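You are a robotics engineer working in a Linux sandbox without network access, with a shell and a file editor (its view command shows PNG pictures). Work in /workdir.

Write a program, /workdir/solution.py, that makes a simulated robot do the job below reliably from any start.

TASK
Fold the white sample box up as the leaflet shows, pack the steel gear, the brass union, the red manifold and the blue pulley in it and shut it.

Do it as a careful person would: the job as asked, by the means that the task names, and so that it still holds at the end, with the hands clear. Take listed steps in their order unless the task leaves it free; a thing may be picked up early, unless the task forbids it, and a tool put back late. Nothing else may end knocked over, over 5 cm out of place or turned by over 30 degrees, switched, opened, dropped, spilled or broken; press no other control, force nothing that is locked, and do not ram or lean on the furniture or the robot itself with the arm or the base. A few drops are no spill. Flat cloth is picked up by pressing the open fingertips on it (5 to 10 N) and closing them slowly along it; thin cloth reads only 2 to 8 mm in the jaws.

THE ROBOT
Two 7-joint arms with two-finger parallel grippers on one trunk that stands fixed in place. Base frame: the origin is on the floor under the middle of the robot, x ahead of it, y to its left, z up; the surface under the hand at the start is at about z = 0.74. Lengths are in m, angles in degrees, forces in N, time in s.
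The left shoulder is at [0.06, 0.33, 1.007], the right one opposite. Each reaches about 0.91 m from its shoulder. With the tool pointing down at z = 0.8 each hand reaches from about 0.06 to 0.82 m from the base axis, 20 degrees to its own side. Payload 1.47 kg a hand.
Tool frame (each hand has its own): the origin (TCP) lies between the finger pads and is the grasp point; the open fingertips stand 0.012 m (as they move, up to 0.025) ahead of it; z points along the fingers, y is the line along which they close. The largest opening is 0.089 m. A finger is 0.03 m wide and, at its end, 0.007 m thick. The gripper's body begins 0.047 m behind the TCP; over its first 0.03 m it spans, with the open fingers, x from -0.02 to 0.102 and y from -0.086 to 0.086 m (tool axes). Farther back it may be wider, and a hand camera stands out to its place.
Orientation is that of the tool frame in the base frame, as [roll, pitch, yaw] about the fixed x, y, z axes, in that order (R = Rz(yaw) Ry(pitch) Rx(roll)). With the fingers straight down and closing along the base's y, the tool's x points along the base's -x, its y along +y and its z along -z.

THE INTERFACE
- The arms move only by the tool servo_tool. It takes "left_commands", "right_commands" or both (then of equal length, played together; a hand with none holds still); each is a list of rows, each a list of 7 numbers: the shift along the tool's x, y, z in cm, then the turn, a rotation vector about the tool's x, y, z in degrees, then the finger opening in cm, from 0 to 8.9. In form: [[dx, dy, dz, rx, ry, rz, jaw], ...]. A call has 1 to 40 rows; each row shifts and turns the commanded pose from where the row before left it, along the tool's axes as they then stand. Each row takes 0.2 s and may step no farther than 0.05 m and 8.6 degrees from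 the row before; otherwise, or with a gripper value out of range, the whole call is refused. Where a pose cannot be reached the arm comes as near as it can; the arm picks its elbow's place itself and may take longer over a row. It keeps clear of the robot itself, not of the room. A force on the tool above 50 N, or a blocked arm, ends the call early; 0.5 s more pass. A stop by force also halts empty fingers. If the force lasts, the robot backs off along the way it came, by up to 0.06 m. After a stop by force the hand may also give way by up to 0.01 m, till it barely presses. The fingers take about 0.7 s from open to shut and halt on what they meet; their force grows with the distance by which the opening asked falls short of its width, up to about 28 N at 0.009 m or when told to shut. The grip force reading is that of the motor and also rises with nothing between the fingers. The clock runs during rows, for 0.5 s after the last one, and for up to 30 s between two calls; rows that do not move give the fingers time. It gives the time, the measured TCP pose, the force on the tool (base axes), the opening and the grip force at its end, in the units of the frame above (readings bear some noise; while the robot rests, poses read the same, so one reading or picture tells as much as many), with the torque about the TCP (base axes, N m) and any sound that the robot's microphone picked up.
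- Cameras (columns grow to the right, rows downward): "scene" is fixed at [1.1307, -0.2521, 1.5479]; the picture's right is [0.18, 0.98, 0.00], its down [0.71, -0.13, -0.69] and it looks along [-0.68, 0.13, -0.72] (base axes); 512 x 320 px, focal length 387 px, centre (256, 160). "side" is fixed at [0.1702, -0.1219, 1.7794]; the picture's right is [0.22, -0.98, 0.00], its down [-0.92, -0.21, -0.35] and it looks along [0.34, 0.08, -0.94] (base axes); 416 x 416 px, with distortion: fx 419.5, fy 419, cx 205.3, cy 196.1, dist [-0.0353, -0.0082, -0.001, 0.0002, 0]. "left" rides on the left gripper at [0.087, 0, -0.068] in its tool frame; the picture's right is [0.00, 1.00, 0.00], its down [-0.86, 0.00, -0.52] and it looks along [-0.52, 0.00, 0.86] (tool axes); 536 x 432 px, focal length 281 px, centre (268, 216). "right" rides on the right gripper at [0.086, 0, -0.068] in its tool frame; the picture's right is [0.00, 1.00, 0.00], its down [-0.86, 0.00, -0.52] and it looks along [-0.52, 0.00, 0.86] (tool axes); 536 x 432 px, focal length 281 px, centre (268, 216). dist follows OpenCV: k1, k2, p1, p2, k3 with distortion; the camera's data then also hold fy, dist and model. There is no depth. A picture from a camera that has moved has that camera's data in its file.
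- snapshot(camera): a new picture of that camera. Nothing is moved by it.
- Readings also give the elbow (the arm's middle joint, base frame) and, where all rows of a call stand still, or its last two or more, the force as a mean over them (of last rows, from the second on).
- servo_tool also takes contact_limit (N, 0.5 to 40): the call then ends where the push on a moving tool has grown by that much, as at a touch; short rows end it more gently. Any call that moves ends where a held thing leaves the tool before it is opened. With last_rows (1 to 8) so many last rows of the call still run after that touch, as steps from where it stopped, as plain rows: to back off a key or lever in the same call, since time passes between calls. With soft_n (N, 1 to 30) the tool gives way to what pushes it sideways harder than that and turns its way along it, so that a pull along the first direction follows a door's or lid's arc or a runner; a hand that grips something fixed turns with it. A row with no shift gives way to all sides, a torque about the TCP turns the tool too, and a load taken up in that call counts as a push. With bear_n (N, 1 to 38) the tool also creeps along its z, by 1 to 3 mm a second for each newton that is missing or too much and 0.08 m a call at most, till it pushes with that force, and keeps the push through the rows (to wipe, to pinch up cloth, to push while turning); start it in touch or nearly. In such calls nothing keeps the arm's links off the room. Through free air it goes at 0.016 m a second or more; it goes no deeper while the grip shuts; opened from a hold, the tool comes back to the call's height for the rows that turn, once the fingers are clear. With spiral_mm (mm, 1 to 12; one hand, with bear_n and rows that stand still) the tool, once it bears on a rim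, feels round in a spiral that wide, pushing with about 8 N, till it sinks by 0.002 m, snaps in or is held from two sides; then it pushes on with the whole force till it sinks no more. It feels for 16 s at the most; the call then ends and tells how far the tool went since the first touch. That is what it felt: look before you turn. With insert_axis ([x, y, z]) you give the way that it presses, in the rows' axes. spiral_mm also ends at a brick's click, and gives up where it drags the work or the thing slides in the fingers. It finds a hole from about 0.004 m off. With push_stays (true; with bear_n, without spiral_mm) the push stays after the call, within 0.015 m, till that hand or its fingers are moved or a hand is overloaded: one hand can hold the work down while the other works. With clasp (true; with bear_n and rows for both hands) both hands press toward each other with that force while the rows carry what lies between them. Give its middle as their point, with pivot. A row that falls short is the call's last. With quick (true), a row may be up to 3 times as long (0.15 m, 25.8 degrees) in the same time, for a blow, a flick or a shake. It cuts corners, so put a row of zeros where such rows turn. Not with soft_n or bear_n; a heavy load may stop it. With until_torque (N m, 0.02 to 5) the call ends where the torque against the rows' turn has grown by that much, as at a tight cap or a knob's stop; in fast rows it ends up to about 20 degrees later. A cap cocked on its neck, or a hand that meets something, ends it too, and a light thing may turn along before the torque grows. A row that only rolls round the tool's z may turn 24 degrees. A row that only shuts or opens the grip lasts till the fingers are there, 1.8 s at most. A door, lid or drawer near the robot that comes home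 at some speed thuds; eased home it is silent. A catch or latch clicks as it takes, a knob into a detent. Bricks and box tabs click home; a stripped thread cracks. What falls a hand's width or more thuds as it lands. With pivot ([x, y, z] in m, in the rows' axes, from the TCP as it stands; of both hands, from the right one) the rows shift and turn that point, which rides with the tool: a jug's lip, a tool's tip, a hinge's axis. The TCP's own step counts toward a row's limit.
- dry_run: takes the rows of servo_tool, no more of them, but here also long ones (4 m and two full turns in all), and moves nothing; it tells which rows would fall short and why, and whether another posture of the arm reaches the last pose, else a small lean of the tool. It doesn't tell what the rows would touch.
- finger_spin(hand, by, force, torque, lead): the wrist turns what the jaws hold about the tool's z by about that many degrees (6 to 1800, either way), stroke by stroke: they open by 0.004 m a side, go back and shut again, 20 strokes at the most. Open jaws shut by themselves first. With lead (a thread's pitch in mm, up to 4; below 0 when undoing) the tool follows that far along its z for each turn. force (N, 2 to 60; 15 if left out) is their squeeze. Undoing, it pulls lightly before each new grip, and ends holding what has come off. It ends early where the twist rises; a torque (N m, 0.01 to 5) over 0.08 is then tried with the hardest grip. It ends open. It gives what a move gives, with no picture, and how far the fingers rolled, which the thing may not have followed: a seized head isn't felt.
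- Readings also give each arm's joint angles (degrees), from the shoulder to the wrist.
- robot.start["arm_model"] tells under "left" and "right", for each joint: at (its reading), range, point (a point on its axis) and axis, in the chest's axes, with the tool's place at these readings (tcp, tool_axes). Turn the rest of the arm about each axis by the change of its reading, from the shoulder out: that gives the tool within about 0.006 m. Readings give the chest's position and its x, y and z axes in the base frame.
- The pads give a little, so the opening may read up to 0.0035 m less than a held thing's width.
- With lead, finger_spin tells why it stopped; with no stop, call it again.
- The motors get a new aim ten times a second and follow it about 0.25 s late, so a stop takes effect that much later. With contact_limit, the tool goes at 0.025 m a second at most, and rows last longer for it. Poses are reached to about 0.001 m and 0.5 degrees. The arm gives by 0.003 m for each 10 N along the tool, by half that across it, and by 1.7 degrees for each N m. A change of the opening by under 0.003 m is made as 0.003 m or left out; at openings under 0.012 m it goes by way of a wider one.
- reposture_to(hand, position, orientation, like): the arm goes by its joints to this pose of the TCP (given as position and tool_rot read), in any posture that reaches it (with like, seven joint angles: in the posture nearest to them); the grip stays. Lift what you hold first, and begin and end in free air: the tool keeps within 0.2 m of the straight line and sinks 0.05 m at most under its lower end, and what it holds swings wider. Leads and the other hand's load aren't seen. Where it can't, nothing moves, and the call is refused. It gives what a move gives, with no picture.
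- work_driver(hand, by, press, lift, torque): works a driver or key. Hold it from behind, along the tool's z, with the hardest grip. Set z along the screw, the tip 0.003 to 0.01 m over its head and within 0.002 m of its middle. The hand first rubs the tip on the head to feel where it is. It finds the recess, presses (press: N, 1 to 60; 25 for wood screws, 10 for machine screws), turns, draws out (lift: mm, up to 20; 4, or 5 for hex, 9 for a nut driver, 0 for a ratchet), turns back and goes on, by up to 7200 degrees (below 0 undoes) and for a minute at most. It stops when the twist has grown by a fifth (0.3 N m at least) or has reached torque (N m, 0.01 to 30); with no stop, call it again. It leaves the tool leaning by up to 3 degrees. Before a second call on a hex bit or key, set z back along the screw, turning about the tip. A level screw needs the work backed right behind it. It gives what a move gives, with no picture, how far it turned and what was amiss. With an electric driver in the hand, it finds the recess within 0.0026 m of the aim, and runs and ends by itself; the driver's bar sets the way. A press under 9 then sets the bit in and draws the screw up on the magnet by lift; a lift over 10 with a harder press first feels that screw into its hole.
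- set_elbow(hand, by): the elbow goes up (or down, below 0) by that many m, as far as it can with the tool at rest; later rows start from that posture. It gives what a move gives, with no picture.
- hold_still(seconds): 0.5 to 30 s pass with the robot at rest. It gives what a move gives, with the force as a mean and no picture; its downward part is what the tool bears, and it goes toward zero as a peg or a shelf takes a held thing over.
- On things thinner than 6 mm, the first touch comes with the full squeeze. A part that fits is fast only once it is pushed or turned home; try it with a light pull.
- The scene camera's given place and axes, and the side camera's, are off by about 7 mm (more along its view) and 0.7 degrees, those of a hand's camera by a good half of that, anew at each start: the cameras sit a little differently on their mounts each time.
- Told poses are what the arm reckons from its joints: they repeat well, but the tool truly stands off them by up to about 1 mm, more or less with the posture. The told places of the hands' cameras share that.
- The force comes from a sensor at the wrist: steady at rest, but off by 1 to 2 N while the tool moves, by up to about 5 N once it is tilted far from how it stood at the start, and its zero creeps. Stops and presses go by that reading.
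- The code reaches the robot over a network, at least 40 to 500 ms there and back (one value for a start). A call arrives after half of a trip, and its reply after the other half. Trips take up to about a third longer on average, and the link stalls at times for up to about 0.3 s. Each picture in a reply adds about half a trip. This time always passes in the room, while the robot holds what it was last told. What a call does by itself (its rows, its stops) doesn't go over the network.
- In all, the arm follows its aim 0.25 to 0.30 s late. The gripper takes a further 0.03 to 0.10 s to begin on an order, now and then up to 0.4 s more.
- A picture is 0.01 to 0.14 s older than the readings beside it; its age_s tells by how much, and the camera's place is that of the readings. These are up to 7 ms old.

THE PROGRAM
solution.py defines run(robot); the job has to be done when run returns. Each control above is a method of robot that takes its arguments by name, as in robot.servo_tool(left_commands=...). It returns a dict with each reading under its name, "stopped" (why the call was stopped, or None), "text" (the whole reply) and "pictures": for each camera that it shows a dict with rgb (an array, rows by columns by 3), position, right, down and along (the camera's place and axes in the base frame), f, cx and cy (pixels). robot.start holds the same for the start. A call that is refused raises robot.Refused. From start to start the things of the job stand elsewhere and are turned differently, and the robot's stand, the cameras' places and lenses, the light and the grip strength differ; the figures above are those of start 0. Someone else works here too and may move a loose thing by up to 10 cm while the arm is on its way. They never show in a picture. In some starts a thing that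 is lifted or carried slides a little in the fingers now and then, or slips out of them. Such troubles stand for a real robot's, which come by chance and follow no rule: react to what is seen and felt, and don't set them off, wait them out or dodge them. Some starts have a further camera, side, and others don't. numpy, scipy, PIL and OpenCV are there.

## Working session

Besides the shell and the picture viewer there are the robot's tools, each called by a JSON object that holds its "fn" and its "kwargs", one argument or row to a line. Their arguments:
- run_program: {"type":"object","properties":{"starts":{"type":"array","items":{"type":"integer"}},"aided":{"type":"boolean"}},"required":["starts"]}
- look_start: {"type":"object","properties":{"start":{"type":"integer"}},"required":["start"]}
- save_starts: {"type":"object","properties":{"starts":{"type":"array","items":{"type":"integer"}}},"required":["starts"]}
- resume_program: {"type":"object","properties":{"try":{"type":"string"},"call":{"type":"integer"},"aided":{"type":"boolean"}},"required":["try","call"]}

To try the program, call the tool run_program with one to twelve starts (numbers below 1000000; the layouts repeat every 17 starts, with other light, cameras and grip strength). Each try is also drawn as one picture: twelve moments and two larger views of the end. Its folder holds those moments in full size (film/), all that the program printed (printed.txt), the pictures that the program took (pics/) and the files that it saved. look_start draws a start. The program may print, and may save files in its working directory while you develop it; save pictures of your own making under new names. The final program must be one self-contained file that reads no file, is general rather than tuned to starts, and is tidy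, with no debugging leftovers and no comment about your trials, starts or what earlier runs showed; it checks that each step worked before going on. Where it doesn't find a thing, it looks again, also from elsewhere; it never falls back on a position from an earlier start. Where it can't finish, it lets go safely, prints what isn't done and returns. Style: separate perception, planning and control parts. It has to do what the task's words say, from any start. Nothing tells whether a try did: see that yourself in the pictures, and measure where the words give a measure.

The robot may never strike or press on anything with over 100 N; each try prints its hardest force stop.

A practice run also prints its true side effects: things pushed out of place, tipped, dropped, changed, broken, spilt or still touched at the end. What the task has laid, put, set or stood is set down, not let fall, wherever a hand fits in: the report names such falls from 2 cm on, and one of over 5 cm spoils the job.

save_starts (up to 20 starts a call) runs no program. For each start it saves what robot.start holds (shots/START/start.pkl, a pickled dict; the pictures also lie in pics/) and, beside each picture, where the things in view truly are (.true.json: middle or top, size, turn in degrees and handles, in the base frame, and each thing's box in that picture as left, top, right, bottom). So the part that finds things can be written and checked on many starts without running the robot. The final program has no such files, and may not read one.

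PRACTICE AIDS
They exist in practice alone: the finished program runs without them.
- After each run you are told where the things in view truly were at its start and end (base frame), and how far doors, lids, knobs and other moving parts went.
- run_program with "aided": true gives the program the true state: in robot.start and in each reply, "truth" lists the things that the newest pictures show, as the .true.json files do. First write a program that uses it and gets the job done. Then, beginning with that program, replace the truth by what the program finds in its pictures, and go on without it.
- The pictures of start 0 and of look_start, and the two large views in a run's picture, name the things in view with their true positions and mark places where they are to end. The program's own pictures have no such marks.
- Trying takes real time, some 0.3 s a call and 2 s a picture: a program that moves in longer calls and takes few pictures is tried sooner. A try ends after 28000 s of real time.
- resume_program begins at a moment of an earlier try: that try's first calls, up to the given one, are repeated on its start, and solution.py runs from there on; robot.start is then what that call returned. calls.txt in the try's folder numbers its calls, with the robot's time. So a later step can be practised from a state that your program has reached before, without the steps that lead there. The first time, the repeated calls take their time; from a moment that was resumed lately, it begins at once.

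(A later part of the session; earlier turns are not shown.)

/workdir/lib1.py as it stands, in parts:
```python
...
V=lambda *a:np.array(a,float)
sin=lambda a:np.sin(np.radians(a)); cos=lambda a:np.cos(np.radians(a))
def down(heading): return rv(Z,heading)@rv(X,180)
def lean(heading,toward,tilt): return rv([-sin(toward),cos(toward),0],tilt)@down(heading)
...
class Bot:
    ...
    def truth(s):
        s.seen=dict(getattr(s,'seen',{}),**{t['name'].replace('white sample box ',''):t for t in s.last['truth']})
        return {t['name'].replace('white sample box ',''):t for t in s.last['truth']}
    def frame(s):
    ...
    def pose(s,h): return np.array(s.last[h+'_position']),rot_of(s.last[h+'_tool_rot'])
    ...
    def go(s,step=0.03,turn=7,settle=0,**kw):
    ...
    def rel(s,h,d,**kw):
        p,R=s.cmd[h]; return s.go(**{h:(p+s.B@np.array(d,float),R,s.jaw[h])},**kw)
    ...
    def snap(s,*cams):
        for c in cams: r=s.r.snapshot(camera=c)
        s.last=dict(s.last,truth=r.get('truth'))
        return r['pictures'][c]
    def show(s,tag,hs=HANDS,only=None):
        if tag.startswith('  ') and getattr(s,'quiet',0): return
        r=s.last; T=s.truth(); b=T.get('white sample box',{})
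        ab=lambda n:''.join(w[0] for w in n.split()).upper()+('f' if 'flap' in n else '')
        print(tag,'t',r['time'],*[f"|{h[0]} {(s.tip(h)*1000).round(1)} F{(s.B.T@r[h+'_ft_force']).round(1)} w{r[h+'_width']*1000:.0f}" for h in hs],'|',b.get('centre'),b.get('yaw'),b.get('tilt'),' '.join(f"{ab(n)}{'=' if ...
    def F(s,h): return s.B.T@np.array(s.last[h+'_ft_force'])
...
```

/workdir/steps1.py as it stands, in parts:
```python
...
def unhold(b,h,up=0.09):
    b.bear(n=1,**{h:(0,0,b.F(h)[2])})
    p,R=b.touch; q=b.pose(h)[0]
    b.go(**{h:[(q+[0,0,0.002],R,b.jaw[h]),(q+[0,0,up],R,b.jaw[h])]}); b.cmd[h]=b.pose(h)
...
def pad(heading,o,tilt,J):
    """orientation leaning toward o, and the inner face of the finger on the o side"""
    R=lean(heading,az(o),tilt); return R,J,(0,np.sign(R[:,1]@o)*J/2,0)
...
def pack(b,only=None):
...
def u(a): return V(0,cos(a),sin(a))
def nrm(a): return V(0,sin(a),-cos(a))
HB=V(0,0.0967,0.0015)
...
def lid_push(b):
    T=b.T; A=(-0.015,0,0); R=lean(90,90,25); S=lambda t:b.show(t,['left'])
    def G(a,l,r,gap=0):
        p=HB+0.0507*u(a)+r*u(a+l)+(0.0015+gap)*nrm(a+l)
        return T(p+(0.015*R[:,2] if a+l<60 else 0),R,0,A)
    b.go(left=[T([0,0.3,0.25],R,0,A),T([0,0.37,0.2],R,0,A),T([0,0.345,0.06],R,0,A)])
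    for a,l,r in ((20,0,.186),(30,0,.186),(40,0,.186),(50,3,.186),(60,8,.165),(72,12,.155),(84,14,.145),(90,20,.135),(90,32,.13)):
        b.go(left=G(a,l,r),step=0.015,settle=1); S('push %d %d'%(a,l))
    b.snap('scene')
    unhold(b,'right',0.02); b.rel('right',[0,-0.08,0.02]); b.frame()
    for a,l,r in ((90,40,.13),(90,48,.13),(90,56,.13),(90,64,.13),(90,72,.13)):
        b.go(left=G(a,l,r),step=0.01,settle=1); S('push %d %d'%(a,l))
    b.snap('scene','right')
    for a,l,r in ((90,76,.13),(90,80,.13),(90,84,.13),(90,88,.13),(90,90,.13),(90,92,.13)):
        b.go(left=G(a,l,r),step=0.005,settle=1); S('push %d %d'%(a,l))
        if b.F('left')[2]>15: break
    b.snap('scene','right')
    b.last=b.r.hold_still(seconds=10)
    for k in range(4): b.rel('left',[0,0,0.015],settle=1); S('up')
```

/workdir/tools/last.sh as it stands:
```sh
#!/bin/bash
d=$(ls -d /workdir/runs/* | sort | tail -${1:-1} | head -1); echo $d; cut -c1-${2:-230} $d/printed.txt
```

{"fn": "resume_program", "kwargs": {
  "try": "runs/033_start0",
  "call": 277,
  "aided": true
}}

```text
start 0: the program ran to its end; ended at 643 s after 59 calls; force stops 0; side effects: none; picture: runs/034_start0/film.png
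truly, at the start (base frame, m): white sample box middle [0.447, 0.0, 0.741], turned -10.0 degrees; steel gear middle [0.616, -0.354, 0.748], turned -10.0 degrees; white sample box inside top [0.447, 0.002, 0.743], turned -10.0 degrees; brass union middle [0.467, -0.336, 0.751], turned -12.0 degrees; red manifold middle [0.684, -0.426, 0.749], turned 4.0 degrees; blue pulley middle [0.608, -0.245, 0.749], turned -15.0 degrees; white sample box back wall middle [0.467, 0.121, 0.741], turned to -0.0 degrees (shut 90.0, open 0.0); white sample box right side middle [0.562, -0.02, 0.741], turned to 0.0 degrees (shut 90.0, open 0.0); white sample box left side middle [0.331, 0.02, 0.741], turned to 0.0 degrees (shut 90.0, open 0.0); white sample box front wall middle [0.426, -0.12, 0.741], turned to -0.0 degrees (shut 90.0, open 0.0); white sample box right back ear middle [0.583, 0.1, 0.741], turned to 0.0 degrees (shut 90.0, open 0.0); white sample box left back ear middle [0.352, 0.14, 0.741], turned to 0.0 degrees (shut 90.0, open 0.0); white sample box wall top middle [0.421, -0.149, 0.741], turned to -0.0 degrees (shut 90.0, open 0.0); white sample box right front ear middle [0.541, -0.14, 0.741], turned to -0.0 degrees (shut 90.0, open 0.0); white sample box left front ear middle [0.311, -0.1, 0.741], turned to -0.0 degrees (shut 90.0, open 0.0); white sample box inner wall middle [0.416, -0.177, 0.741], turned to -0.0 degrees (shut 90.0, open 0.0)
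truly, at the end (base frame, m): white sample box middle [0.483, 0.032, 0.741], turned -3.0 degrees; steel gear middle [0.518, 0.062, 0.751], turned -13.0 degrees; white sample box inside top [0.483, 0.033, 0.743], turned -3.0 degrees; brass union middle [0.446, -0.006, 0.754], turned -3.0 degrees; red manifold middle [0.518, -0.01, 0.752], turned -3.0 degrees; blue pulley middle [0.451, 0.066, 0.752], turned -18.0 degrees; white sample box wall top middle [0.478, -0.062, 0.792], turned to 93.9 degrees (shut 90.0, open 0.0); white sample box front wall middle [0.478, -0.065, 0.767], turned to 89.5 degrees (shut 90.0, open 0.0); white sample box right side middle [0.575, 0.027, 0.767], turned to 89.7 degrees (shut 90.0, open 0.0); white sample box left side middle [0.392, 0.037, 0.767], turned to 89.8 degrees (shut 90.0, open 0.0); white sample box right back ear middle [0.552, 0.125, 0.767], turned to 82.9 degrees (shut 90.0, open 0.0); white sample box left back ear middle [0.426, 0.131, 0.767], turned to 84.3 degrees (shut 90.0, open 0.0); white sample box back wall middle [0.49, 0.153, 0.746], turned to 11.1 degrees (shut 90.0, open 0.0); white sample box lid middle [0.497, 0.266, 0.775], turned to 4.1 degrees (shut 90.0, open 0.0); white sample box right lid wing middle [0.581, 0.26, 0.796], turned to 96.0 degrees (shut 90.0, open 0.0); white sample box left lid wing middle [0.41, 0.269, 0.796], turned to 90.8 degrees (shut 90.0, open 0.0)
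truly, parts that move: white sample box back wall turns from 90 (shut) to 0 (open) degrees: -0 at the start, -0 to 39.5 on the way, 11.1 at the end; white sample box right side turns from 90 (shut) to 0 (open) degrees: 0 at the start, 0 to 90 on the way, 89.7 at the end; white sample box left side turns from 90 (shut) to 0 (open) degrees: 0 at the start, 0 to 90.3 on the way, 89.8 at the end; white sample box front wall turns from 90 (shut) to 0 (open) degrees: -0 at the start, -0 to 90.3 on the way, 89.5 at the end; white sample box right back ear turns from 90 (shut) to 0 (open) degrees: 0 at the start, 0 to 85.8 on the way, 82.9 at the end; white sample box left back ear turns from 90 (shut) to 0 (open) degrees: 0 at the start, 0 to 84.3 on the way, 84.3 at the end; white sample box wall top turns from 90 (shut) to 0 (open) degrees: -0 at the start, -0 to 94 on the way, 93.9 at the end; white sample box right front ear turns from 90 (shut) to 0 (open) degrees: -0 at the start, -0 to -0 on the way, -0 at the end
  66.6 173.6] F[-0.2  0.1  0.2] w0 | [0.483, 0.032, 0.741] -3.0 0 BW=11 LBE=84 LLW=91 L=4 LFf~98 RBE=83 RLW=96 
push 90 32 t 608.0 |l [  1.3  43.5 157.9] F[-0.3 -0.   0.5] w0 | [0.483, 0.032, 0.741] -3.0 0 BW=11 LBE=84 LLW=91 L=4 LFf~98 RBE=83 RLW=96 
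push 90 40 t 613.2 |l [  1.2  28.7 147.4] F[-0.2  0.1  0.5] w0 | [0.483, 0.032, 0.741] -3.0 0 BW=11 LBE=84 LLW=91 L=4 LFf~98 RBE=83 RLW=96 
push 90 48 t 614.5 |l [  1.1  15.7 134.6] F[-0.2 -0.   0.5] w0 | [0.483, 0.032, 0.741] -3.0 0 BW=11 LBE=84 LLW=91 L=4 LFf~98 RBE=83 RLW=96 
push 90 56 t 615.9 |l [  1.6   4.6 120.6] F[-0.4 -0.   0.3] w0 | [0.483, 0.032, 0.741] -3.0 0 BW=11 LBE=84 LLW=91 L=4 LFf~98 RBE=83 RLW=96 
push 90 64 t 617.2 |l [  1.2  -4.9 105.3] F[-0.6 -0.   0.3] w0 | [0.483, 0.032, 0.741] -3.0 0 BW=11 LBE=84 LLW=91 L=4 LFf~98 RBE=83 RLW=96 
push 90 72 t 618.5 |l [  1.2 -11.8  88.6] F[-0.2 -0.   0.6] w0 | [0.483, 0.032, 0.741] -3.0 0 BW=11 LBE=84 LLW=91 L=4 LFf~98 RBE=83 RLW=96 
push 90 76 t 621.1 |l [  0.7 -14.2  80.3] F[-0.5  0.1  0.6] w0 | [0.483, 0.032, 0.741] -3.0 0 BW=11 LBE=84 LLW=91 L=4 LFf~98 RBE=83 RLW=96 
push 90 80 t 622.5 |l [  0.4 -16.4  71.6] F[-0.1 -0.1  0.5] w0 | [0.483, 0.032, 0.741] -3.0 0 BW=11 LBE=84 LLW=91 L=4 LFf~98 RBE=83 RLW=96 
push 90 84 t 623.8 |l [  0.3 -17.7  62.5] F[-0.5  0.1  0.4] w0 | [0.483, 0.032, 0.741] -3.0 0 BW=11 LBE=84 LLW=91 L=4 LFf~98 RBE=83 RLW=96 
push 90 88 t 625.1 |l [  0.7 -19.   52.9] F[-0.4  0.2  0.6] w0 | [0.483, 0.032, 0.741] -3.0 0 BW=11 LBE=84 LLW=91 L=4 LFf~98 RBE=83 RLW=96 
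push 90 90 t 626.3 |l [  0.8 -18.9  49. ] F[-0.3 -0.2  0.6] w0 | [0.483, 0.032, 0.741] -3.0 0 BW=11 LBE=84 LLW=91 L=4 LFf~98 RBE=83 RLW=96 
push 90 92 t 627.4 |l [  0.6 -18.8  44.2] F[-0.5  0.1  0.6] w0 | [0.483, 0.032, 0.741] -3.0 0 BW=11 LBE=84 LLW=91 L=4 LFf~98 RBE=83 RLW=96 
up t 639.7 |l [  0.  -18.6  59.2] F[-0.3 -0.   0.6] w0 | [0.483, 0.032, 0.741] -3.0 0 BW=11 LBE=84 LLW=91 L=4 LFf~98 RBE=83 RLW=96 
up t 640.8 |l [  0.8 -18.6  74.3] F[-0.5 -0.2  0.6] w0 | [0.483, 0.032, 0.741] -3.0 0 BW=11 LBE=84 LLW=91 L=4 LFf~98 RBE=83 RLW=96 
up t 642.0 |l [  0.6 -18.3  88.9] F[-0.3 -0.1  0.3] w0 | [0.483, 0.032, 0.741] -3.0 0 BW=11 LBE=84 LLW=91 L=4 LFf~98 RBE=83 RLW=96 
up t 643.1 |l [  0.8 -18.3 103.8] F[-0.6 -0.1  0.4] w0 | [0.483, 0.032, 0.741] -3.0 0 BW=11 LBE=84 LLW=91 L=4 LFf~98 RBE=83 RLW=96 
end t 643.1 |l [  0.8 -18.3 103.8] F[-0.6 -0.1  0.4] w0 |r [   0.1 -172.7   93.5] F[ 0.1 -0.1  0.4] w0 | [0.483, 0.032, 0.741] -3.0 0 BW=11 LBE=84 LLW=91 L=4 LFf~98 RBE=83 RLW=96
```

```bash
cd /workdir; tools/last.sh 1 190 | head -20; sed -n '278,320p' runs/034_start0/calls.txt | tr '\n' ';'
```

```text
/workdir/runs/034_start0
brass union t 550.5 |r [  41.1 -162.7   89.8] F[ 0.3  0.  -1.1] w25 | [0.483, 0.031, 0.741] -3.0 0 LBE=84 LLW=91 LFf=97 RBE=83 RLW=96 
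set t 555.6 |r [-35.1 -40.    5.2] F[0.2 0.  0.4] w25 | [0.483, 0.031, 0.741] -3.0 0 LBE=84 LLW=91 LFf=97 RBE=83 RLW=96 STOP stopped in row 1 (right hand): the force on the tool changed by a
held t 573.6 |l [ -0.1 328.5  19.7] F[-0.7 -0.4  0.4] w30 |r [  0.8 -93.   53.9] F[-1.3 -0.4 15.4] w0 | [0.483, 0.031, 0.741] -3.0 0 LBE=84 LLW=91 LFf=97 RBE~83 RLW=96 
pinched t 575.5 |l [ -0.3 328.6  20. ] F[-0.7 -0.4  2.8] w3 | [0.483, 0.031, 0.741] -3.0 0 LBE=84 LLW=91 LFf=97 RBE~83 RLW=96 
lift 5 t 576.8 |l [ -0.7 326.3  39.4] F[-1.3 -3.  -0.3] w3 | [0.483, 0.031, 0.741] -3.0 0 BW=3 LBE=84 LLW=91 L=2 LFf=96 RBE~83 RLW=96 
lift 15 t 578.4 |l [ -0.  316.3  79.5] F[-1.3 -3.8 -1.8] w3 | [0.483, 0.031, 0.742] -3.0 0 BW=10 LBE=84 LLW=91 L=6 LFf=95 RBE~83 RLW=96 
lift 30 t 580.4 |l [  0.3 289.5 133.4] F[ 0.1 -1.4 -1.5] w3 | [0.483, 0.032, 0.743] -3.0 1 BW=19 LBE=84 LLW=91 L=12 LFf=94 RBE~83 RLW=96 
lift 45 t 582.3 |l [  0.2 249.1 178.4] F[-1.4  0.  -1.7] w3 | [0.483, 0.032, 0.744] -3.0 1 BW=28 LBE~84 LLW=91 L=19 LFf=93 RBE=84 RLW=96 
lift 55 t 583.9 |l [  0.2 216.7 202.8] F[ 0.1  0.3 -1.5] w3 | [0.483, 0.032, 0.743] -3.0 1 BW=40 LBE~84 LLW=91 L=18 LFf=93 RBE=86 RLW=96 
lower t 586.4 |l [  0.7 293.2 126.9] F[-0.7 -0.3 -0.1] w3 | [0.483, 0.032, 0.741] -3.0 0 BW=21 LBE=84 LLW=91 L=9 LFf=95 RBE~86 RLW=96 
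free t 588.1 |l [  0.  257.3 177.9] F[-0.9  0.2  0.2] w30 | [0.483, 0.032, 0.741] -3.0 0 BW~21 LBE=84 LLW=91 L=2 LFf=95 RBE=83 RLW=96 
push 20 0 t 595.1 |l [  0.  327.6  62.2] F[-0.   0.6  0.3] w0 | [0.483, 0.032, 0.741] -3.0 0 BW~21 LBE=84 LLW=91 L=2 LFf=109 RBE=83 RLW=96 
push 30 0 t 596.7 |l [ -0.1 309.9  99.2] F[-0.3  0.3  0.1] w0 | [0.483, 0.032, 0.741] -3.0 0 BW~21 LBE=84 LLW=91 L=4 LFf=98 RBE=83 RLW=96 
push 40 0 t 598.2 |l [  0.2 286.2 133.4] F[-0.4 -0.2 -0.2] w0 | [0.483, 0.032, 0.741] -3.0 0 BW~21 LBE=84 LLW=91 L=4 LFf=98 RBE=83 RLW=96 
push 50 3 t 599.9 |l [  0.2 250.8 169.5] F[-0.1 -0.2  0.1] w0 | [0.483, 0.032, 0.741] -3.0 0 BW~21 LBE=84 LLW=91 L=4 LFf=98 RBE=83 RLW=96 
push 60 8 t 601.7 |l [  1.  199.5 192.6] F[-0.5 -0.2  0.1] w0 | [0.483, 0.032, 0.741] -3.0 0 BW~21 LBE=84 LLW=91 L=4 LFf=98 RBE=83 RLW=96 
push 72 12 t 603.4 |l [  0.4 144.3 198.5] F[-0.3  0.1  0.4] w0 | [0.483, 0.032, 0.741] -3.0 0 BW~21 LBE=84 LLW=91 L=4 LFf=98 RBE=83 RLW=96 
push 84 14 t 605.1 |l [  0.1  97.7 190. ] F[-0.3 -0.2  0.1] w0 | [0.483, 0.032, 0.741] -3.0 0 BW=11 LBE=84 LLW=91 L=4 LFf~98 RBE=83 RLW=96 
push 90 20 t 606.6 |l [  0.4  66.6 173.6] F[-0.2  0.1  0.2] w0 | [0.483, 0.032, 0.741] -3.0 0 BW=11 LBE=84 LLW=91 L=4 LFf~98 RBE=83 RLW=96 
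278 543.4 s snapshot;279 547.2 s servo_tool;280 548.5 s servo_tool;281 550.5 s servo_tool;282 554.2 s servo_tool;283 555.6 s servo_tool;284 556.7 s servo_tool;285 558.2 s servo_tool;286 561.6 s servo_tool;287 565.5 s servo_tool;288 566.9 s servo_tool;289 568.0 s servo_tool;290 569.2 s servo_tool;291 570.3 s servo_tool;292 571.4 s servo_tool;293 573.6 s servo_tool;294 575.5 s servo_tool;295 576.8 s servo_tool;296 578.4 s servo_tool;297 580.4 s servo_tool;298 582.3 s servo_tool;299 583.9 s servo_tool;300 586.4 s servo_tool;301 588.1 s servo_tool;302 593.6 s servo_tool;303 595.1 s servo_tool;304 596.7 s servo_tool;305 598.2 s servo_tool;306 599.9 s servo_tool;307 601.7 s servo_tool;308 603.4 s servo_tool;309 605.1 s servo_tool;310 606.6 s servo_tool;311 608.0 s servo_tool;312 608.2 s snapshot;313 609.4 s servo_tool;314 610.5 s servo_tool;315 611.8 s servo_tool;316 613.2 s servo_tool;317 614.5 s servo_tool;318 615.9 s servo_tool;319 617.2 s servo_tool;320 618.5 s servo_tool;
```

```bash
cd /workdir; python3 - <<'EOF'
s=open('steps1.py').read()
s=s.replace("T([0,0.345,0.06],R,0,A)])","T([0,0.345,0.02],R,0,A)])").replace("((20,0,.186),(30,0,.186),(40,0,.186),(50,3,.186),(60,8,.165),(72,12,.155),(84,14,.145),(90,20,.135),(90,32,.13))","((10,0,.183),(15,4,.183),(20,8,.183),(28,12,.183),(36,14,.183),(44,15,.18),(54,15,.16),(64,15,.15),(74,15,.14),(84,15,.135),(90,20,.13),(90,32,.13))").replace("0.015*R[:,2] if a+l<60","0.025*R[:,2] if a+l<60")
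open('steps1.py','w').write(s)
EOF
cat > exp.py <<'EOF'
def run(robot):
    b=Bot(robot); b.hide=('FW','IW','LFE','RFE','WT','LS','RS')
    T=b.T; b.touch=b.pose('right'); b.jaw['right']=0
    lid_push(b)
    b.snap('scene'); b.show('end')
EOF
cat lib1.py steps1.py exp.py > solution.py
```

```text
(no output)
```

{"fn": "resume_program", "kwargs": {
  "try": "runs/034_start0",
  "call": 301,
  "aided": true
}}

```text
start 0: the program ran to its end; ended at 642 s after 34 calls; force stops 0; side effects: sample box lid is still touched; picture: runs/035_start0/film.png
truly, at the start (base frame, m): white sample box middle [0.447, 0.0, 0.741], turned -10.0 degrees; steel gear middle [0.616, -0.354, 0.748], turned -10.0 degrees; white sample box inside top [0.447, 0.002, 0.743], turned -10.0 degrees; brass union middle [0.467, -0.336, 0.751], turned -12.0 degrees; red manifold middle [0.684, -0.426, 0.749], turned 4.0 degrees; blue pulley middle [0.608, -0.245, 0.749], turned -15.0 degrees; white sample box back wall middle [0.467, 0.121, 0.741], turned to -0.0 degrees (shut 90.0, open 0.0); white sample box right side middle [0.562, -0.02, 0.741], turned to 0.0 degrees (shut 90.0, open 0.0); white sample box left side middle [0.331, 0.02, 0.741], turned to 0.0 degrees (shut 90.0, open 0.0); white sample box front wall middle [0.426, -0.12, 0.741], turned to -0.0 degrees (shut 90.0, open 0.0); white sample box right back ear middle [0.583, 0.1, 0.741], turned to 0.0 degrees (shut 90.0, open 0.0); white sample box left back ear middle [0.352, 0.14, 0.741], turned to 0.0 degrees (shut 90.0, open 0.0); white sample box wall top middle [0.421, -0.149, 0.741], turned to -0.0 degrees (shut 90.0, open 0.0); white sample box right front ear middle [0.541, -0.14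, 0.741], turned to -0.0 degrees (shut 90.0, open 0.0); white sample box left front ear middle [0.311, -0.1, 0.741], turned to -0.0 degrees (shut 90.0, open 0.0); white sample box inner wall middle [0.416, -0.177, 0.741], turned to -0.0 degrees (shut 90.0, open 0.0)
truly, at the end (base frame, m): white sample box middle [0.485, 0.03, 0.741], turned -3.0 degrees; steel gear middle [0.52, 0.061, 0.751], turned -13.0 degrees; white sample box inside top [0.485, 0.032, 0.743], turned -3.0 degrees; brass union middle [0.465, -0.115, 0.751], turned -95.0 degrees; red manifold middle [0.52, -0.011, 0.752], turned -3.0 degrees; blue pulley middle [0.453, 0.064, 0.752], turned -18.0 degrees; white sample box lid middle [0.487, 0.055, 0.841], turned to 64.3 degrees (shut 90.0, open 0.0); white sample box lid flap middle [0.482, -0.031, 0.871], turned to 95.9 degrees (shut 90.0, open 0.0); white sample box wall top middle [0.48, -0.063, 0.792], turned to 93.9 degrees (shut 90.0, open 0.0); white sample box left lid wing middle [0.399, 0.046, 0.826], turned to 90.8 degrees (shut 90.0, open 0.0); white sample box right lid wing middle [0.571, 0.037, 0.826], turned to 95.9 degrees (shut 90.0, open 0.0); white sample box front wall middle [0.48, -0.067, 0.767], turned to 89.5 degrees (shut 90.0, open 0.0); white sample box inner wall middle [0.481, -0.06, 0.767], turned to 85.3 degrees (shut 90.0, open 0.0); white sample box left side middle [0.394, 0.035, 0.767], turned to 89.7 degrees (shut 90.0, open 0.0); white sample box right side middle [0.577, 0.025, 0.767], turned to 89.7 degrees (shut 90.0, open 0.0); white sample box back wall middle [0.491, 0.129, 0.767], turned to 83.3 degrees (shut 90.0, open 0.0)
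truly, parts that move: white sample box back wall turns from 90 (shut) to 0 (open) degrees: -0 at the start, -0 to 90.5 on the way, 83.3 at the end; white sample box right side turns from 90 (shut) to 0 (open) degrees: 0 at the start, 0 to 90 on the way, 89.7 at the end; white sample box left side turns from 90 (shut) to 0 (open) degrees: 0 at the start, 0 to 90.3 on the way, 89.7 at the end; white sample box front wall turns from 90 (shut) to 0 (open) degrees: -0 at the start, -0 to 89.7 on the way, 89.5 at the end; white sample box right back ear turns from 90 (shut) to 0 (open) degrees: 0 at the start, 0 to 90 on the way, 90 at the end; white sample box left back ear turns from 90 (shut) to 0 (open) degrees: 0 at the start, 0 to 90 on the way, 90 at the end; white sample box wall top turns from 90 (shut) to 0 (open) degrees: -0 at the start, -0 to 94 on the way, 93.9 at the end; white sample box right front ear turns from 90 (shut) to 0 (open) degrees: -0 at the start, -0 to -0 on the way, -0 at the end
=96 
push 54 15 t 604.8 |l [ -0.3 198.8 186. ] F[-0.1  0.4 -0.1] w0 | [0.483, 0.032, 0.741] -3.0 0 BW~41 LBE=87 LLW=91 L=19 LFf=95 RLW=96 
push 64 15 t 606.3 |l [ -0.2 162.4 188.9] F[-0.   0.7  0.5] w0 | [0.483, 0.032, 0.741] -3.0 0 BW=61 LBE~87 LLW=91 L=19 LFf=95 RLW=96 
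push 74 15 t 607.9 |l [ -0.5 128.2 184.9] F[-0.8  0.7  0.2] w0 | [0.483, 0.032, 0.741] -3.0 0 BW=72 LBE~87 LLW=91 L=18 LFf=95 RLW=96 
push 84 15 t 609.4 |l [ -0.1  96.  180.2] F[0.1 0.5 0.1] w0 | [0.483, 0.032, 0.741] -3.0 0 BW=82 LBE~87 LLW=91 L=18 LFf=95 RLW=96 
push 90 20 t 610.9 |l [ -0.4  67.2 169.8] F[-0.   0.9  0.3] w0 | [0.483, 0.032, 0.741] -3.0 0 BW=90 LBE~87 LLW=91 L=19 LFf=95 RLW=96 
push 90 32 t 612.3 |l [ -0.4  43.  158.1] F[-0.1  1.   0.8] w0 | [0.483, 0.032, 0.741] -3.0 0 BW=90 LBE~87 LLW=91 L=31 LFf=95 RLW=96 
push 90 40 t 617.6 |l [ -0.5  27.7 148. ] F[-0.6  0.9  0.5] w0 | [0.483, 0.032, 0.741] -3.0 0 BW=90 LBE=90 LLW=91 L=39 LFf=95 RBE=90 RLW=96 
push 90 48 t 618.9 |l [  0.1  14.5 135.3] F[-0.1  0.6  0.8] w0 | [0.483, 0.032, 0.741] -3.0 0 BW=90 LBE=90 LLW=91 L=47 LFf=95 RBE=90 RLW=96 
push 90 56 t 620.2 |l [  0.1   2.9 121.4] F[-0.   0.7  1.1] w0 | [0.483, 0.032, 0.741] -3.0 0 BW=90 LBE~90 LLW=91 L=55 LFf=95 RBE~90 RLW=96 
push 90 64 t 621.6 |l [ -0.   -6.1 105.6] F[-0.5  0.5  0.9] w0 | [0.483, 0.032, 0.741] -3.0 0 BW=90 LBE~90 LLW=91 L=63 LFf=95 RBE~90 RLW=96 
push 90 72 t 622.9 |l [ -0.5 -13.3  89.3] F[-0.3  0.8  1.2] w0 | [0.483, 0.032, 0.741] -3.0 0 BW=90 LBE~90 LLW=91 L=73 LFf=95 RBE~90 RLW=96 
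push 90 76 t 624.8 |l [  0.1 -15.   83.2] F[-3.   2.3  6.9] w0 | [0.483, 0.032, 0.741] -3.0 0 BW=90 LBE~90 LLW=91 L=76 LFf=95 RBE~90 RLW=96 
push 90 80 t 626.1 |l [  2.4 -16.6  82.8] F[-6.8  4.2 21.7] w0 | [0.485, 0.03, 0.741] -3.0 0 BW=90 LBE~90 LLW=91 L=76 LFf=95 RBE~90 RLW=96 
up t 638.4 |l [  0.1 -17.3  86.2] F[-0.4 -0.   0.9] w0 | [0.485, 0.03, 0.741] -3.0 0 BW=89 LBE~90 LLW=91 L=76 LFf=96 RBE~90 RLW=96 
up t 639.5 |l [ -0.3 -17.2 101.5] F[-0.2  0.1  0.8] w0 | [0.485, 0.03, 0.741] -3.0 0 BW=85 LBE~90 LLW=91 L=73 LFf=96 RBE~90 RLW=96 
up t 640.7 |l [  0.5 -17.1 116.2] F[-0.2 -0.1  0.7] w0 | [0.485, 0.03, 0.741] -3.0 0 BW=84 LBE~90 LLW=91 L=68 LFf=96 RBE~90 RLW=96 
up t 641.8 |l [  0.  -17.2 131.4] F[-0.1  0.1  0.4] w0 | [0.485, 0.03, 0.741] -3.0 0 BW=83 LBE~90 LLW=91 L=64 LFf=96 RBE~90 RLW=96 
end t 641.8 |l [  0.  -17.2 131.4] F[-0.1  0.1  0.4] w0 |r [  -4.6 -175.8   84.1] F[ 0.3 -0.2  0.4] w0 | [0.485, 0.03, 0.741] -3.0 0 BW=83 LBE~90 LLW=91 L=64 LFf=96 RBE~90 RLW=96
```

```bash
cd /workdir; tools/last.sh 1 190 | head -16
```

```text
/workdir/runs/035_start0
push 10 0 t 595.4 |l [  1.  329.2  12.7] F[-0.2  0.1  0.3] w0 | [0.483, 0.032, 0.741] -3.0 0 LBE=84 LLW=91 L=3 LFf=95 RLW=96 
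push 15 4 t 597.0 |l [ -0.4 321.7  44.7] F[-0.2 -0.   0.2] w0 | [0.483, 0.032, 0.741] -3.0 0 LBE=84 LLW=91 L=6 LFf=95 RLW=96 
push 20 8 t 598.5 |l [  0.4 308.9  75.2] F[-0.2 -0.   0.3] w0 | [0.483, 0.032, 0.741] -3.0 0 LBE=84 LLW=91 L=9 LFf=95 RLW=96 
push 28 12 t 600.2 |l [  0.2 285.3 113.9] F[-0.1  0.9 -0.1] w0 | [0.483, 0.032, 0.741] -3.0 0 LBE=84 LLW=91 L=15 LFf=95 RLW=96 
push 36 14 t 601.7 |l [ -0.  259.5 142.6] F[-0.7  0.3 -0.4] w0 | [0.483, 0.032, 0.741] -3.0 0 LBE=85 LLW=91 L=19 LFf=95 RLW=96 
push 44 15 t 603.2 |l [ -0.2 229.7 162.5] F[-0.4  0.5  0.1] w0 | [0.483, 0.032, 0.741] -3.0 0 BW=41 LBE~85 LLW=91 L=19 LFf=95 RLW=96 
push 54 15 t 604.8 |l [ -0.3 198.8 186. ] F[-0.1  0.4 -0.1] w0 | [0.483, 0.032, 0.741] -3.0 0 BW~41 LBE=87 LLW=91 L=19 LFf=95 RLW=96 
push 64 15 t 606.3 |l [ -0.2 162.4 188.9] F[-0.   0.7  0.5] w0 | [0.483, 0.032, 0.741] -3.0 0 BW=61 LBE~87 LLW=91 L=19 LFf=95 RLW=96 
push 74 15 t 607.9 |l [ -0.5 128.2 184.9] F[-0.8  0.7  0.2] w0 | [0.483, 0.032, 0.741] -3.0 0 BW=72 LBE~87 LLW=91 L=18 LFf=95 RLW=96 
push 84 15 t 609.4 |l [ -0.1  96.  180.2] F[0.1 0.5 0.1] w0 | [0.483, 0.032, 0.741] -3.0 0 BW=82 LBE~87 LLW=91 L=18 LFf=95 RLW=96 
push 90 20 t 610.9 |l [ -0.4  67.2 169.8] F[-0.   0.9  0.3] w0 | [0.483, 0.032, 0.741] -3.0 0 BW=90 LBE~87 LLW=91 L=19 LFf=95 RLW=96 
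push 90 32 t 612.3 |l [ -0.4  43.  158.1] F[-0.1  1.   0.8] w0 | [0.483, 0.032, 0.741] -3.0 0 BW=90 LBE~87 LLW=91 L=31 LFf=95 RLW=96 
push 90 40 t 617.6 |l [ -0.5  27.7 148. ] F[-0.6  0.9  0.5] w0 | [0.483, 0.032, 0.741] -3.0 0 BW=90 LBE=90 LLW=91 L=39 LFf=95 RBE=90 RLW=96 
push 90 48 t 618.9 |l [  0.1  14.5 135.3] F[-0.1  0.6  0.8] w0 | [0.483, 0.032, 0.741] -3.0 0 BW=90 LBE=90 LLW=91 L=47 LFf=95 RBE=90 RLW=96 
push 90 56 t 620.2 |l [  0.1   2.9 121.4] F[-0.   0.7  1.1] w0 | [0.483, 0.032, 0.741] -3.0 0 BW=90 LBE~90 LLW=91 L=55 LFf=95 RBE~90 RLW=96 
```

```bash
cd /workdir; sed -n '315,326p' runs/035_start0/calls.txt | tr '\n' ';'; cat > exp.py <<'EOF'
def run(robot):
    b=Bot(robot); b.hide=('FW','IW','LFE','RFE','WT','LS','RS')
    T=b.T; b.jaw['right']=0; b.jaw['left']=0
    A=(-0.015,0,0); R=lean(90,90,25); RR=lean(-90,-90,30); S=lambda t:b.show(t)
    def G(a,l,r,gap=0):
        return T(HB+0.0507*u(a)+r*u(a+l)+(0.0015+gap)*nrm(a+l),R,0,A)
    b.go(right=[T([0,-0.12,0.07],RR,0,A),T([0,-0.0835,0.066],RR,0,A)],step=0.01,settle=1); S('flap')
    for l in (75,77,80):
        b.go(left=G(90,l,0.13),step=0.005,settle=1); S('push %d'%l)
    b.go(right=T([0,-0.14,0.08],RR,0,A)); S('away')
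    for l in (83,86,88,90,91,92,93,94):
        b.go(left=G(90,l,0.13),step=0.005,settle=1); S('push %d'%l)
        if b.F('left')[2]>20: break
    b.snap('scene','right')
    for k in range(4): b.rel('left',[0,0,0.015],settle=1); S('up')
    b.rel('left',[0,0.05,0.1],settle=1); S('up')
    b.snap('scene'); b.show('end')
EOF
cat lib1.py steps1.py exp.py > solution.py; grep -n "622.9" runs/035_start0/calls.txt
```

```text
315 612.5 s snapshot;316 613.7 s servo_tool;317 615.0 s servo_tool;318 616.3 s servo_tool;319 617.6 s servo_tool;320 618.9 s servo_tool;321 620.2 s servo_tool;322 621.6 s servo_tool;323 622.9 s servo_tool;324 623.1 s snapshot;325 623.3 s snapshot;326 624.8 s servo_tool;323:323 622.9 s servo_tool
```

{"fn": "resume_program", "kwargs": {
  "try": "runs/035_start0",
  "call": 323,
  "aided": true
}}

```text
start 0: the program ran to its end; ended at 644 s after 18 calls; force stops 0; side effects: sample box lid is still touched; picture: runs/036_start0/film.png
truly, at the start (base frame, m): white sample box middle [0.447, 0.0, 0.741], turned -10.0 degrees; steel gear middle [0.616, -0.354, 0.748], turned -10.0 degrees; white sample box inside top [0.447, 0.002, 0.743], turned -10.0 degrees; brass union middle [0.467, -0.336, 0.751], turned -12.0 degrees; red manifold middle [0.684, -0.426, 0.749], turned 4.0 degrees; blue pulley middle [0.608, -0.245, 0.749], turned -15.0 degrees; white sample box back wall middle [0.467, 0.121, 0.741], turned to -0.0 degrees (shut 90.0, open 0.0); white sample box right side middle [0.562, -0.02, 0.741], turned to 0.0 degrees (shut 90.0, open 0.0); white sample box left side middle [0.331, 0.02, 0.741], turned to 0.0 degrees (shut 90.0, open 0.0); white sample box front wall middle [0.426, -0.12, 0.741], turned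 to -0.0 degrees (shut 90.0, open 0.0); white sample box right back ear middle [0.583, 0.1, 0.741], turned to 0.0 degrees (shut 90.0, open 0.0); white sample box left back ear middle [0.352, 0.14, 0.741], turned to 0.0 degrees (shut 90.0, open 0.0); white sample box wall top middle [0.421, -0.149, 0.741], turned to -0.0 degrees (shut 90.0, open 0.0); white sample box right front ear middle [0.541, -0.14, 0.741], turned to -0.0 degrees (shut 90.0, open 0.0); white sample box left front ear middle [0.311, -0.1, 0.741], turned to -0.0 degrees (shut 90.0, open 0.0); white sample box inner wall middle [0.416, -0.177, 0.741], turned to -0.0 degrees (shut 90.0, open 0.0)
truly, at the end (base frame, m): white sample box middle [0.484, 0.031, 0.741], turned -3.0 degrees; steel gear middle [0.518, 0.062, 0.751], turned -13.0 degrees; white sample box inside top [0.484, 0.033, 0.743], turned -3.0 degrees; brass union middle [0.465, -0.115, 0.751], turned -95.0 degrees; red manifold middle [0.518, -0.01, 0.752], turned -3.0 degrees; blue pulley middle [0.451, 0.065, 0.752], turned -18.0 degrees; white sample box lid flap middle [0.484, 0.042, 0.932], turned to 97.3 degrees (shut 90.0, open 0.0); white sample box wall top middle [0.478, -0.062, 0.792], turned to 93.9 degrees (shut 90.0, open 0.0); white sample box front wall middle [0.478, -0.065, 0.767], turned to 89.5 degrees (shut 90.0, open 0.0); white sample box lid middle [0.488, 0.105, 0.866], turned to 57.6 degrees (shut 90.0, open 0.0); white sample box right lid wing middle [0.571, 0.081, 0.859], turned to 95.9 degrees (shut 90.0, open 0.0); white sample box left lid wing middle [0.4, 0.09, 0.859], turned to 90.8 degrees (shut 90.0, open 0.0); white sample box right side middle [0.575, 0.026, 0.767], turned to 89.7 degrees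 (shut 90.0, open 0.0); white sample box left side middle [0.392, 0.036, 0.767], turned to 89.7 degrees (shut 90.0, open 0.0); white sample box back wall middle [0.489, 0.14, 0.764], turned to 62.9 degrees (shut 90.0, open 0.0); white sample box right back ear middle [0.552, 0.122, 0.767], turned to 87.8 degrees (shut 90.0, open 0.0)
truly, parts that move: white sample box back wall turns from 90 (shut) to 0 (open) degrees: -0 at the start, -0 to 90.5 on the way, 62.9 at the end; white sample box right side turns from 90 (shut) to 0 (open) degrees: 0 at the start, 0 to 89.7 on the way, 89.7 at the end; white sample box left side turns from 90 (shut) to 0 (open) degrees: 0 at the start, 0 to 89.8 on the way, 89.7 at the end; white sample box front wall turns from 90 (shut) to 0 (open) degrees: -0 at the start, -0 to 89.5 on the way, 89.5 at the end; white sample box right back ear turns from 90 (shut) to 0 (open) degrees: 0 at the start, 0 to 90.1 on the way, 87.8 at the end; white sample box left back ear turns from 90 (shut) to 0 (open) degrees: 0 at the start, 0 to 90 on the way, 89.3 at the end; white sample box wall top turns from 90 (shut) to 0 (open) degrees: -0 at the start, -0 to 93.9 on the way, 93.9 at the end; white sample box right front ear turns from 90 (shut) to 0 (open) degrees: -0 at the start, -0 to -0 on the way, -0 at the end
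F[ 0.4 -0.7  0.7] w0 | [0.483, 0.032, 0.741] -3.0 0 BW=90 LLW=91 L=78 LFf=104 RLW=96 
push 77 t 628.1 |l [  0.8 -15.3  77.1] F[-0.9  0.9  3.3] w0 |r [  0.7 -97.4  58.2] F[ 0.6 -1.6  0.6] w0 | [0.483, 0.032, 0.741] -3.0 0 BW=90 LLW=91 L=80 LFf=106 RLW=96 
push 80 t 629.5 |l [  0.9 -15.9  71.7] F[-2.1  2.4  6.3] w0 |r [  0.4 -98.3  57.3] F[ 0.4 -3.1  0.6] w0 | [0.483, 0.032, 0.741] -3.0 0 BW=90 LLW=91 L=83 LFf=112 RLW=96 
away t 630.6 |l [  0.2 -16.6  69.7] F[-0.2  0.1  1.1] w0 |r [   0.6 -153.    72.4] F[ 0.3 -0.2  0.5] w0 | [0.483, 0.032, 0.741] -3.0 0 BW=90 LLW=91 L=84 LFf=97 RLW=96 
push 83 t 631.9 |l [  0.5 -17.9  63.1] F[-0.4 -0.6  1.3] w0 |r [   0.6 -153.3   72.3] F[ 0.5 -0.2  0.6] w0 | [0.483, 0.032, 0.741] -3.0 0 BW=90 LLW=91 L=88 LFf=97 RLW=96 
push 86 t 633.2 |l [  0.2 -18.8  56.6] F[-0.6 -0.   2.7] w0 |r [   0.6 -153.3   72.3] F[ 0.4 -0.2  0.6] w0 | [0.483, 0.032, 0.741] -3.0 0 BW=90 LLW=91 L=92 LFf=97 RLW=96 
push 88 t 634.4 |l [  0.2 -18.8  56.3] F[-3.7  1.7 10.6] w0 |r [   0.5 -153.2   72.4] F[ 0.5 -0.2  0.6] w0 | [0.483, 0.032, 0.741] -3.0 0 BW=90 LLW=91 L=92 LFf=97 RLW=96 
push 90 t 635.5 |l [  0.5 -18.9  56.1] F[-7.1  3.3 18.3] w0 |r [   0.3 -153.2   72.5] F[ 0.5 -0.1  0.5] w0 | [0.483, 0.032, 0.741] -3.0 0 BW=90 LLW=91 L=92 LFf=97 RLW=96 
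push 91 t 636.7 |l [  0.9 -18.9  56. ] F[-8.6  4.1 22.1] w0 |r [   0.2 -153.2   72.6] F[ 0.5 -0.1  0.4] w0 | [0.484, 0.032, 0.741] -3.0 0 BW=90 LLW=91 L=92 LFf=98 RLW=96 
up t 638.3 |l [  0.2 -18.8  59.6] F[-0.6 -0.3  1. ] w0 |r [   0.6 -153.2   72.3] F[ 0.5 -0.2  0.5] w0 | [0.484, 0.031, 0.741] -3.0 0 BW=90 LBE=90 LLW=91 L=91 LFf=97 RLW=96 
up t 639.4 |l [  0.4 -18.4  74.4] F[-0.2 -0.2  0.7] w0 |r [   0.6 -153.2   72.3] F[ 0.6 -0.3  0.5] w0 | [0.484, 0.031, 0.741] -3.0 0 BW=88 LBE=90 LLW=91 L=85 LFf=97 RLW=96 
up t 640.6 |l [  0.1 -19.4  89.7] F[-0.5 -0.2  0.7] w0 |r [   0.6 -153.3   72.3] F[ 0.6 -0.1  0.7] w0 | [0.484, 0.031, 0.741] -3.0 0 BW=86 LBE=89 LLW=91 L=78 LFf=97 RLW=96 
up t 641.7 |l [ -0.1 -19.1 104.8] F[-0.4  0.3  0.5] w0 |r [   0.6 -153.3   72.3] F[ 0.6 -0.1  0.6] w0 | [0.484, 0.031, 0.741] -3.0 0 BW=85 LBE=89 LLW=91 L=72 LFf=97 RLW=96 
up t 643.4 |l [  0.7  30.7 204.4] F[-0.3 -0.3  0.5] w0 |r [   0.6 -153.2   72.3] F[ 0.6 -0.3  0.6] w0 | [0.484, 0.031, 0.741] -3.0 0 BW=63 LBE~89 LLW=91 L=58 LFf=97 RBE=88 RLW=96 
end t 643.4 |l [  0.7  30.7 204.4] F[-0.3 -0.3  0.5] w0 |r [   0.6 -153.2   72.3] F[ 0.6 -0.3  0.6] w0 | [0.484, 0.031, 0.741] -3.0 0 BW=63 LBE~89 LLW=91 L=58 LFf=97 RBE=88 RLW=96
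```

```bash
cd /workdir; grep -n " 454.7" runs/032_start0/calls.txt; python3 - <<'EOF'
s=open('steps1.py').read()
s+='''
def halffold(b,h,heading,H,o,L,top=105):
    T=b.T; G=pad(heading,o,12,0.05); r1=L-0.011
    def tip(a,r=r1):
        u=o*cos(a)+Z*sin(a); n=-o*sin(a)+Z*cos(a)
        if a<80: return H+L*u-0.0015*n+0.010*G[0][:,2]
        return H+r*u-0.0015*n
    p=H+o*(L+0.011)
    b.go(**{h:[T([p[0],p[1],0.06],*G),T([p[0],p[1],0.003],*G)]}); b.show('behind',[h])
    b.go(**{h:[T(tip(a)-0.003*o,*G) for a in (15,25,35,50,65)]+[T(tip(a),*G) for a in (80,90,100,top)]},settle=2,step=0.01); b.show('over',[h])
    b.go(**{h:[T(tip(a),*G) for a in (90,70,50)]+[T(tip(45)+[0,0,0.05],*G)]}); b.show('free',[h])
'''
open('steps1.py','w').write(s)
EOF
cat > exp.py <<'EOF'
def run(robot):
    b=Bot(robot); b.hide=('FW','IW','LFE','RFE','WT','LS','RS')
    T=b.T; b.touch=b.pose('right'); b.jaw['right']=0
    halffold(b,'left',0,V(0,0.3304,0.0015),Y,0.044,108)
    unhold(b,'right')
    b.go(right=T([0,-0.1,0.15],down(0)),left=T([0,0.39,0.15],down(90)))
    b.snap('scene'); b.truth()
    for n in ('brass union','steel gear','blue pulley','red manifold'):
        t=b.seen[n]; c=V(*t['centre'][:2],0.74)
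        b.go(right=(c+[0,0,0.12],down(t['yaw']),0.089)); b.snap('right')
    pack(b); b.frame()
    b.snap('right'); b.show('end')
EOF
cat lib1.py steps1.py exp.py > solution.py
```

```text
240:240 454.7 s servo_tool
```

{"fn": "resume_program", "kwargs": {
  "try": "runs/032_start0",
  "call": 240,
  "aided": true
}}

```text
start 0: the program ran to its end; ended at 538 s after 44 calls; force stops 0; side effects: none; picture: runs/037_start0/film.png
truly, at the start (base frame, m): white sample box middle [0.447, 0.0, 0.741], turned -10.0 degrees; steel gear middle [0.616, -0.354, 0.748], turned -10.0 degrees; white sample box inside top [0.447, 0.002, 0.743], turned -10.0 degrees; brass union middle [0.467, -0.336, 0.751], turned -12.0 degrees; red manifold middle [0.684, -0.426, 0.749], turned 4.0 degrees; blue pulley middle [0.608, -0.245, 0.749], turned -15.0 degrees; white sample box back wall middle [0.467, 0.121, 0.741], turned to -0.0 degrees (shut 90.0, open 0.0); white sample box right side middle [0.562, -0.02, 0.741], turned to 0.0 degrees (shut 90.0, open 0.0); white sample box left side middle [0.331, 0.02, 0.741], turned to 0.0 degrees (shut 90.0, open 0.0); white sample box front wall middle [0.426, -0.12, 0.741], turned to -0.0 degrees (shut 90.0, open 0.0); white sample box right back ear middle [0.583, 0.1, 0.741], turned to 0.0 degrees (shut 90.0, open 0.0); white sample box left back ear middle [0.352, 0.14, 0.741], turned to 0.0 degrees (shut 90.0, open 0.0); white sample box wall top middle [0.421, -0.149, 0.741], turned to -0.0 degrees (shut 90.0, open 0.0); white sample box right front ear middle [0.541, -0.14, 0.741], turned to -0.0 degrees (shut 90.0, open 0.0); white sample box left front ear middle [0.311, -0.1, 0.741], turned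 to -0.0 degrees (shut 90.0, open 0.0); white sample box inner wall middle [0.416, -0.177, 0.741], turned to -0.0 degrees (shut 90.0, open 0.0)
truly, at the end (base frame, m): white sample box middle [0.481, 0.03, 0.741], turned -3.0 degrees; steel gear middle [0.521, 0.063, 0.751], turned -15.0 degrees; white sample box inside top [0.481, 0.032, 0.743], turned -3.0 degrees; brass union middle [0.445, -0.006, 0.754], turned -3.0 degrees; red manifold middle [0.521, -0.01, 0.752], turned -4.0 degrees; blue pulley middle [0.449, 0.066, 0.752], turned -15.0 degrees; white sample box wall top middle [0.476, -0.063, 0.792], turned to 94.0 degrees (shut 90.0, open 0.0); white sample box left front ear middle [0.414, -0.06, 0.767], turned to 89.6 degrees (shut 90.0, open 0.0); white sample box inner wall middle [0.476, -0.06, 0.767], turned to 85.2 degrees (shut 90.0, open 0.0); white sample box front wall middle [0.476, -0.067, 0.767], turned to 89.5 degrees (shut 90.0, open 0.0); white sample box left side middle [0.39, 0.035, 0.767], turned to 90.3 degrees (shut 90.0, open 0.0); white sample box right front ear middle [0.538, -0.067, 0.767], turned to 89.6 degrees (shut 90.0, open 0.0); white sample box right side middle [0.572, 0.025, 0.767], turned to 90.0 degrees (shut 90.0, open 0.0); white sample box lid flap middle [0.499, 0.373, 0.758], turned to 52.1 degrees (shut 90.0, open 0.0); white sample box left back ear middle [0.423, 0.129, 0.767], turned to 84.2 degrees (shut 90.0, open 0.0); white sample box right back ear middle [0.549, 0.123, 0.767], turned to 82.8 degrees (shut 90.0, open 0.0)
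truly, parts that move: white sample box back wall turns from 90 (shut) to 0 (open) degrees: -0 at the start, -0.1 to -0 on the way, 0 at the end; white sample box right side turns from 90 (shut) to 0 (open) degrees: 0 at the start, 0 to 90 on the way, 90 at the end; white sample box left side turns from 90 (shut) to 0 (open) degrees: 0 at the start, 0 to 90.3 on the way, 90.3 at the end; white sample box front wall turns from 90 (shut) to 0 (open) degrees: -0 at the start, -0 to 89.5 on the way, 89.5 at the end; white sample box right back ear turns from 90 (shut) to 0 (open) degrees: 0 at the start, 0 to 82.9 on the way, 82.8 at the end; white sample box left back ear turns from 90 (shut) to 0 (open) degrees: 0 at the start, 0 to 84.2 on the way, 84.2 at the end; white sample box wall top turns from 90 (shut) to 0 (open) degrees: -0 at the start, -0 to 94 on the way, 94 at the end; white sample box right front ear turns from 90 (shut) to 0 (open) degrees: -0 at the start, -0 to 89.6 on the way, 89.6 at the end
1.5   8.1] F[-0.1  0.1  0.5] w50 | [0.483, 0.032, 0.742] -3.0 0 LBE=84 LLW=91 LFf=24 RBE=83 RLW=96 
over t 459.5 |l [ -0.8 299.2  38.6] F[-1.2  3.2 -0.2] w50 | [0.483, 0.032, 0.742] -3.0 0 LBE=84 LLW=91 LFf=103 RBE=83 RLW=96 
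free t 461.2 |l [ -0.9 337.2  77.1] F[-0.3 -0.1 -0.1] w50 | [0.483, 0.032, 0.742] -3.0 0 LBE=84 LLW=91 LFf=52 RBE=83 RLW=96 
steel gear t 482.8 |r [ 153.6 -377.5   90.4] F[ 0.1  0.1 -1.7] w46 | [0.481, 0.03, 0.742] -3.0 0 LBE~84 LLW=91 LFf=52 RBE=83 RLW=96 
set t 488.6 |r [37.  33.   6.2] F[ 0.1  0.  -1.4] w46 | [0.481, 0.03, 0.741] -3.0 0 LBE=84 LLW~91 LFf=52 RBE=83 RLW~96 STOP stopped in row 1 (right hand): the force on the tool changed by as muc ('stopped in row 1 (right hand)', "the force on the tool changed by as much as was asked; the commanded pose now lies on the row's line, as far along as the tool got")
blue pulley t 498.3 |r [ 140.7 -269.6   88.9] F[ 0.2  0.1 -0.6] w46 | [0.481, 0.03, 0.741] -3.0 0 LBE~84 LLW=91 LFf=52 RBE~83 RLW=96 
set t 503.5 |r [-35.8  31.6   4.3] F[0.3 0.2 0. ] w46 | [0.481, 0.03, 0.741] -3.0 0 LBE=84 LLW~91 LFf~52 RBE=83 RLW~96 STOP stopped in row 1 (right hand): the force on the tool changed by as muc ('stopped in row 1 (right hand)', "the force on the tool changed by as much as was asked; the commanded pose now lies on the row's line, as far along as the tool got")
red manifold t 514.7 |r [ 221.4 -448.    90.9] F[ 0.2  0.2 -0.9] w30 | [0.481, 0.03, 0.741] -3.0 0 LBE=84 LLW=91 LFf=52 RBE=83 RLW=96 
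set t 520.4 |r [ 36.  -40.5   7. ] F[0.3 0.  0.3] w30 | [0.481, 0.03, 0.741] -3.0 0 LBE~84 LLW~91 LFf=52 RBE=83 RLW~96 STOP stopped in row 1 (right hand): the force on the tool changed by as muc ('stopped in row 1 (right hand)', "the force on the tool changed by as much as was asked; the commanded pose now lies on the row's line, as far along as the tool got")
brass union t 529.7 |r [   4.2 -368.2   90.3] F[ 0.1  0.1 -1. ] w25 | [0.481, 0.03, 0.741] -3.0 0 LBE~84 LLW=91 LFf=52 RBE~83 RLW=96 
set t 534.9 |r [-35.8 -39.9   6.4] F[0.1 0.  0.5] w25 | [0.481, 0.03, 0.741] -3.0 0 LBE=84 LLW~91 LFf=52 RBE=83 RLW~96 STOP stopped in row 1 (right hand): the force on the tool changed by as muc ('stopped in row 1 (right hand)', "the force on the tool changed by as much as was asked; the commanded pose now lies on the row's line, as far along as the tool got")
end t 537.3 |l [  3.8 393.1 149.4] F[-0.3 -0.3  0.4] w0 |r [-34.6 -38.8  97. ] F[0. 0. 0.] w33 | [0.481, 0.03, 0.741] -3.0 0 LBE=84 LLW~91 LFf=52 RBE=83 RLW~96
```

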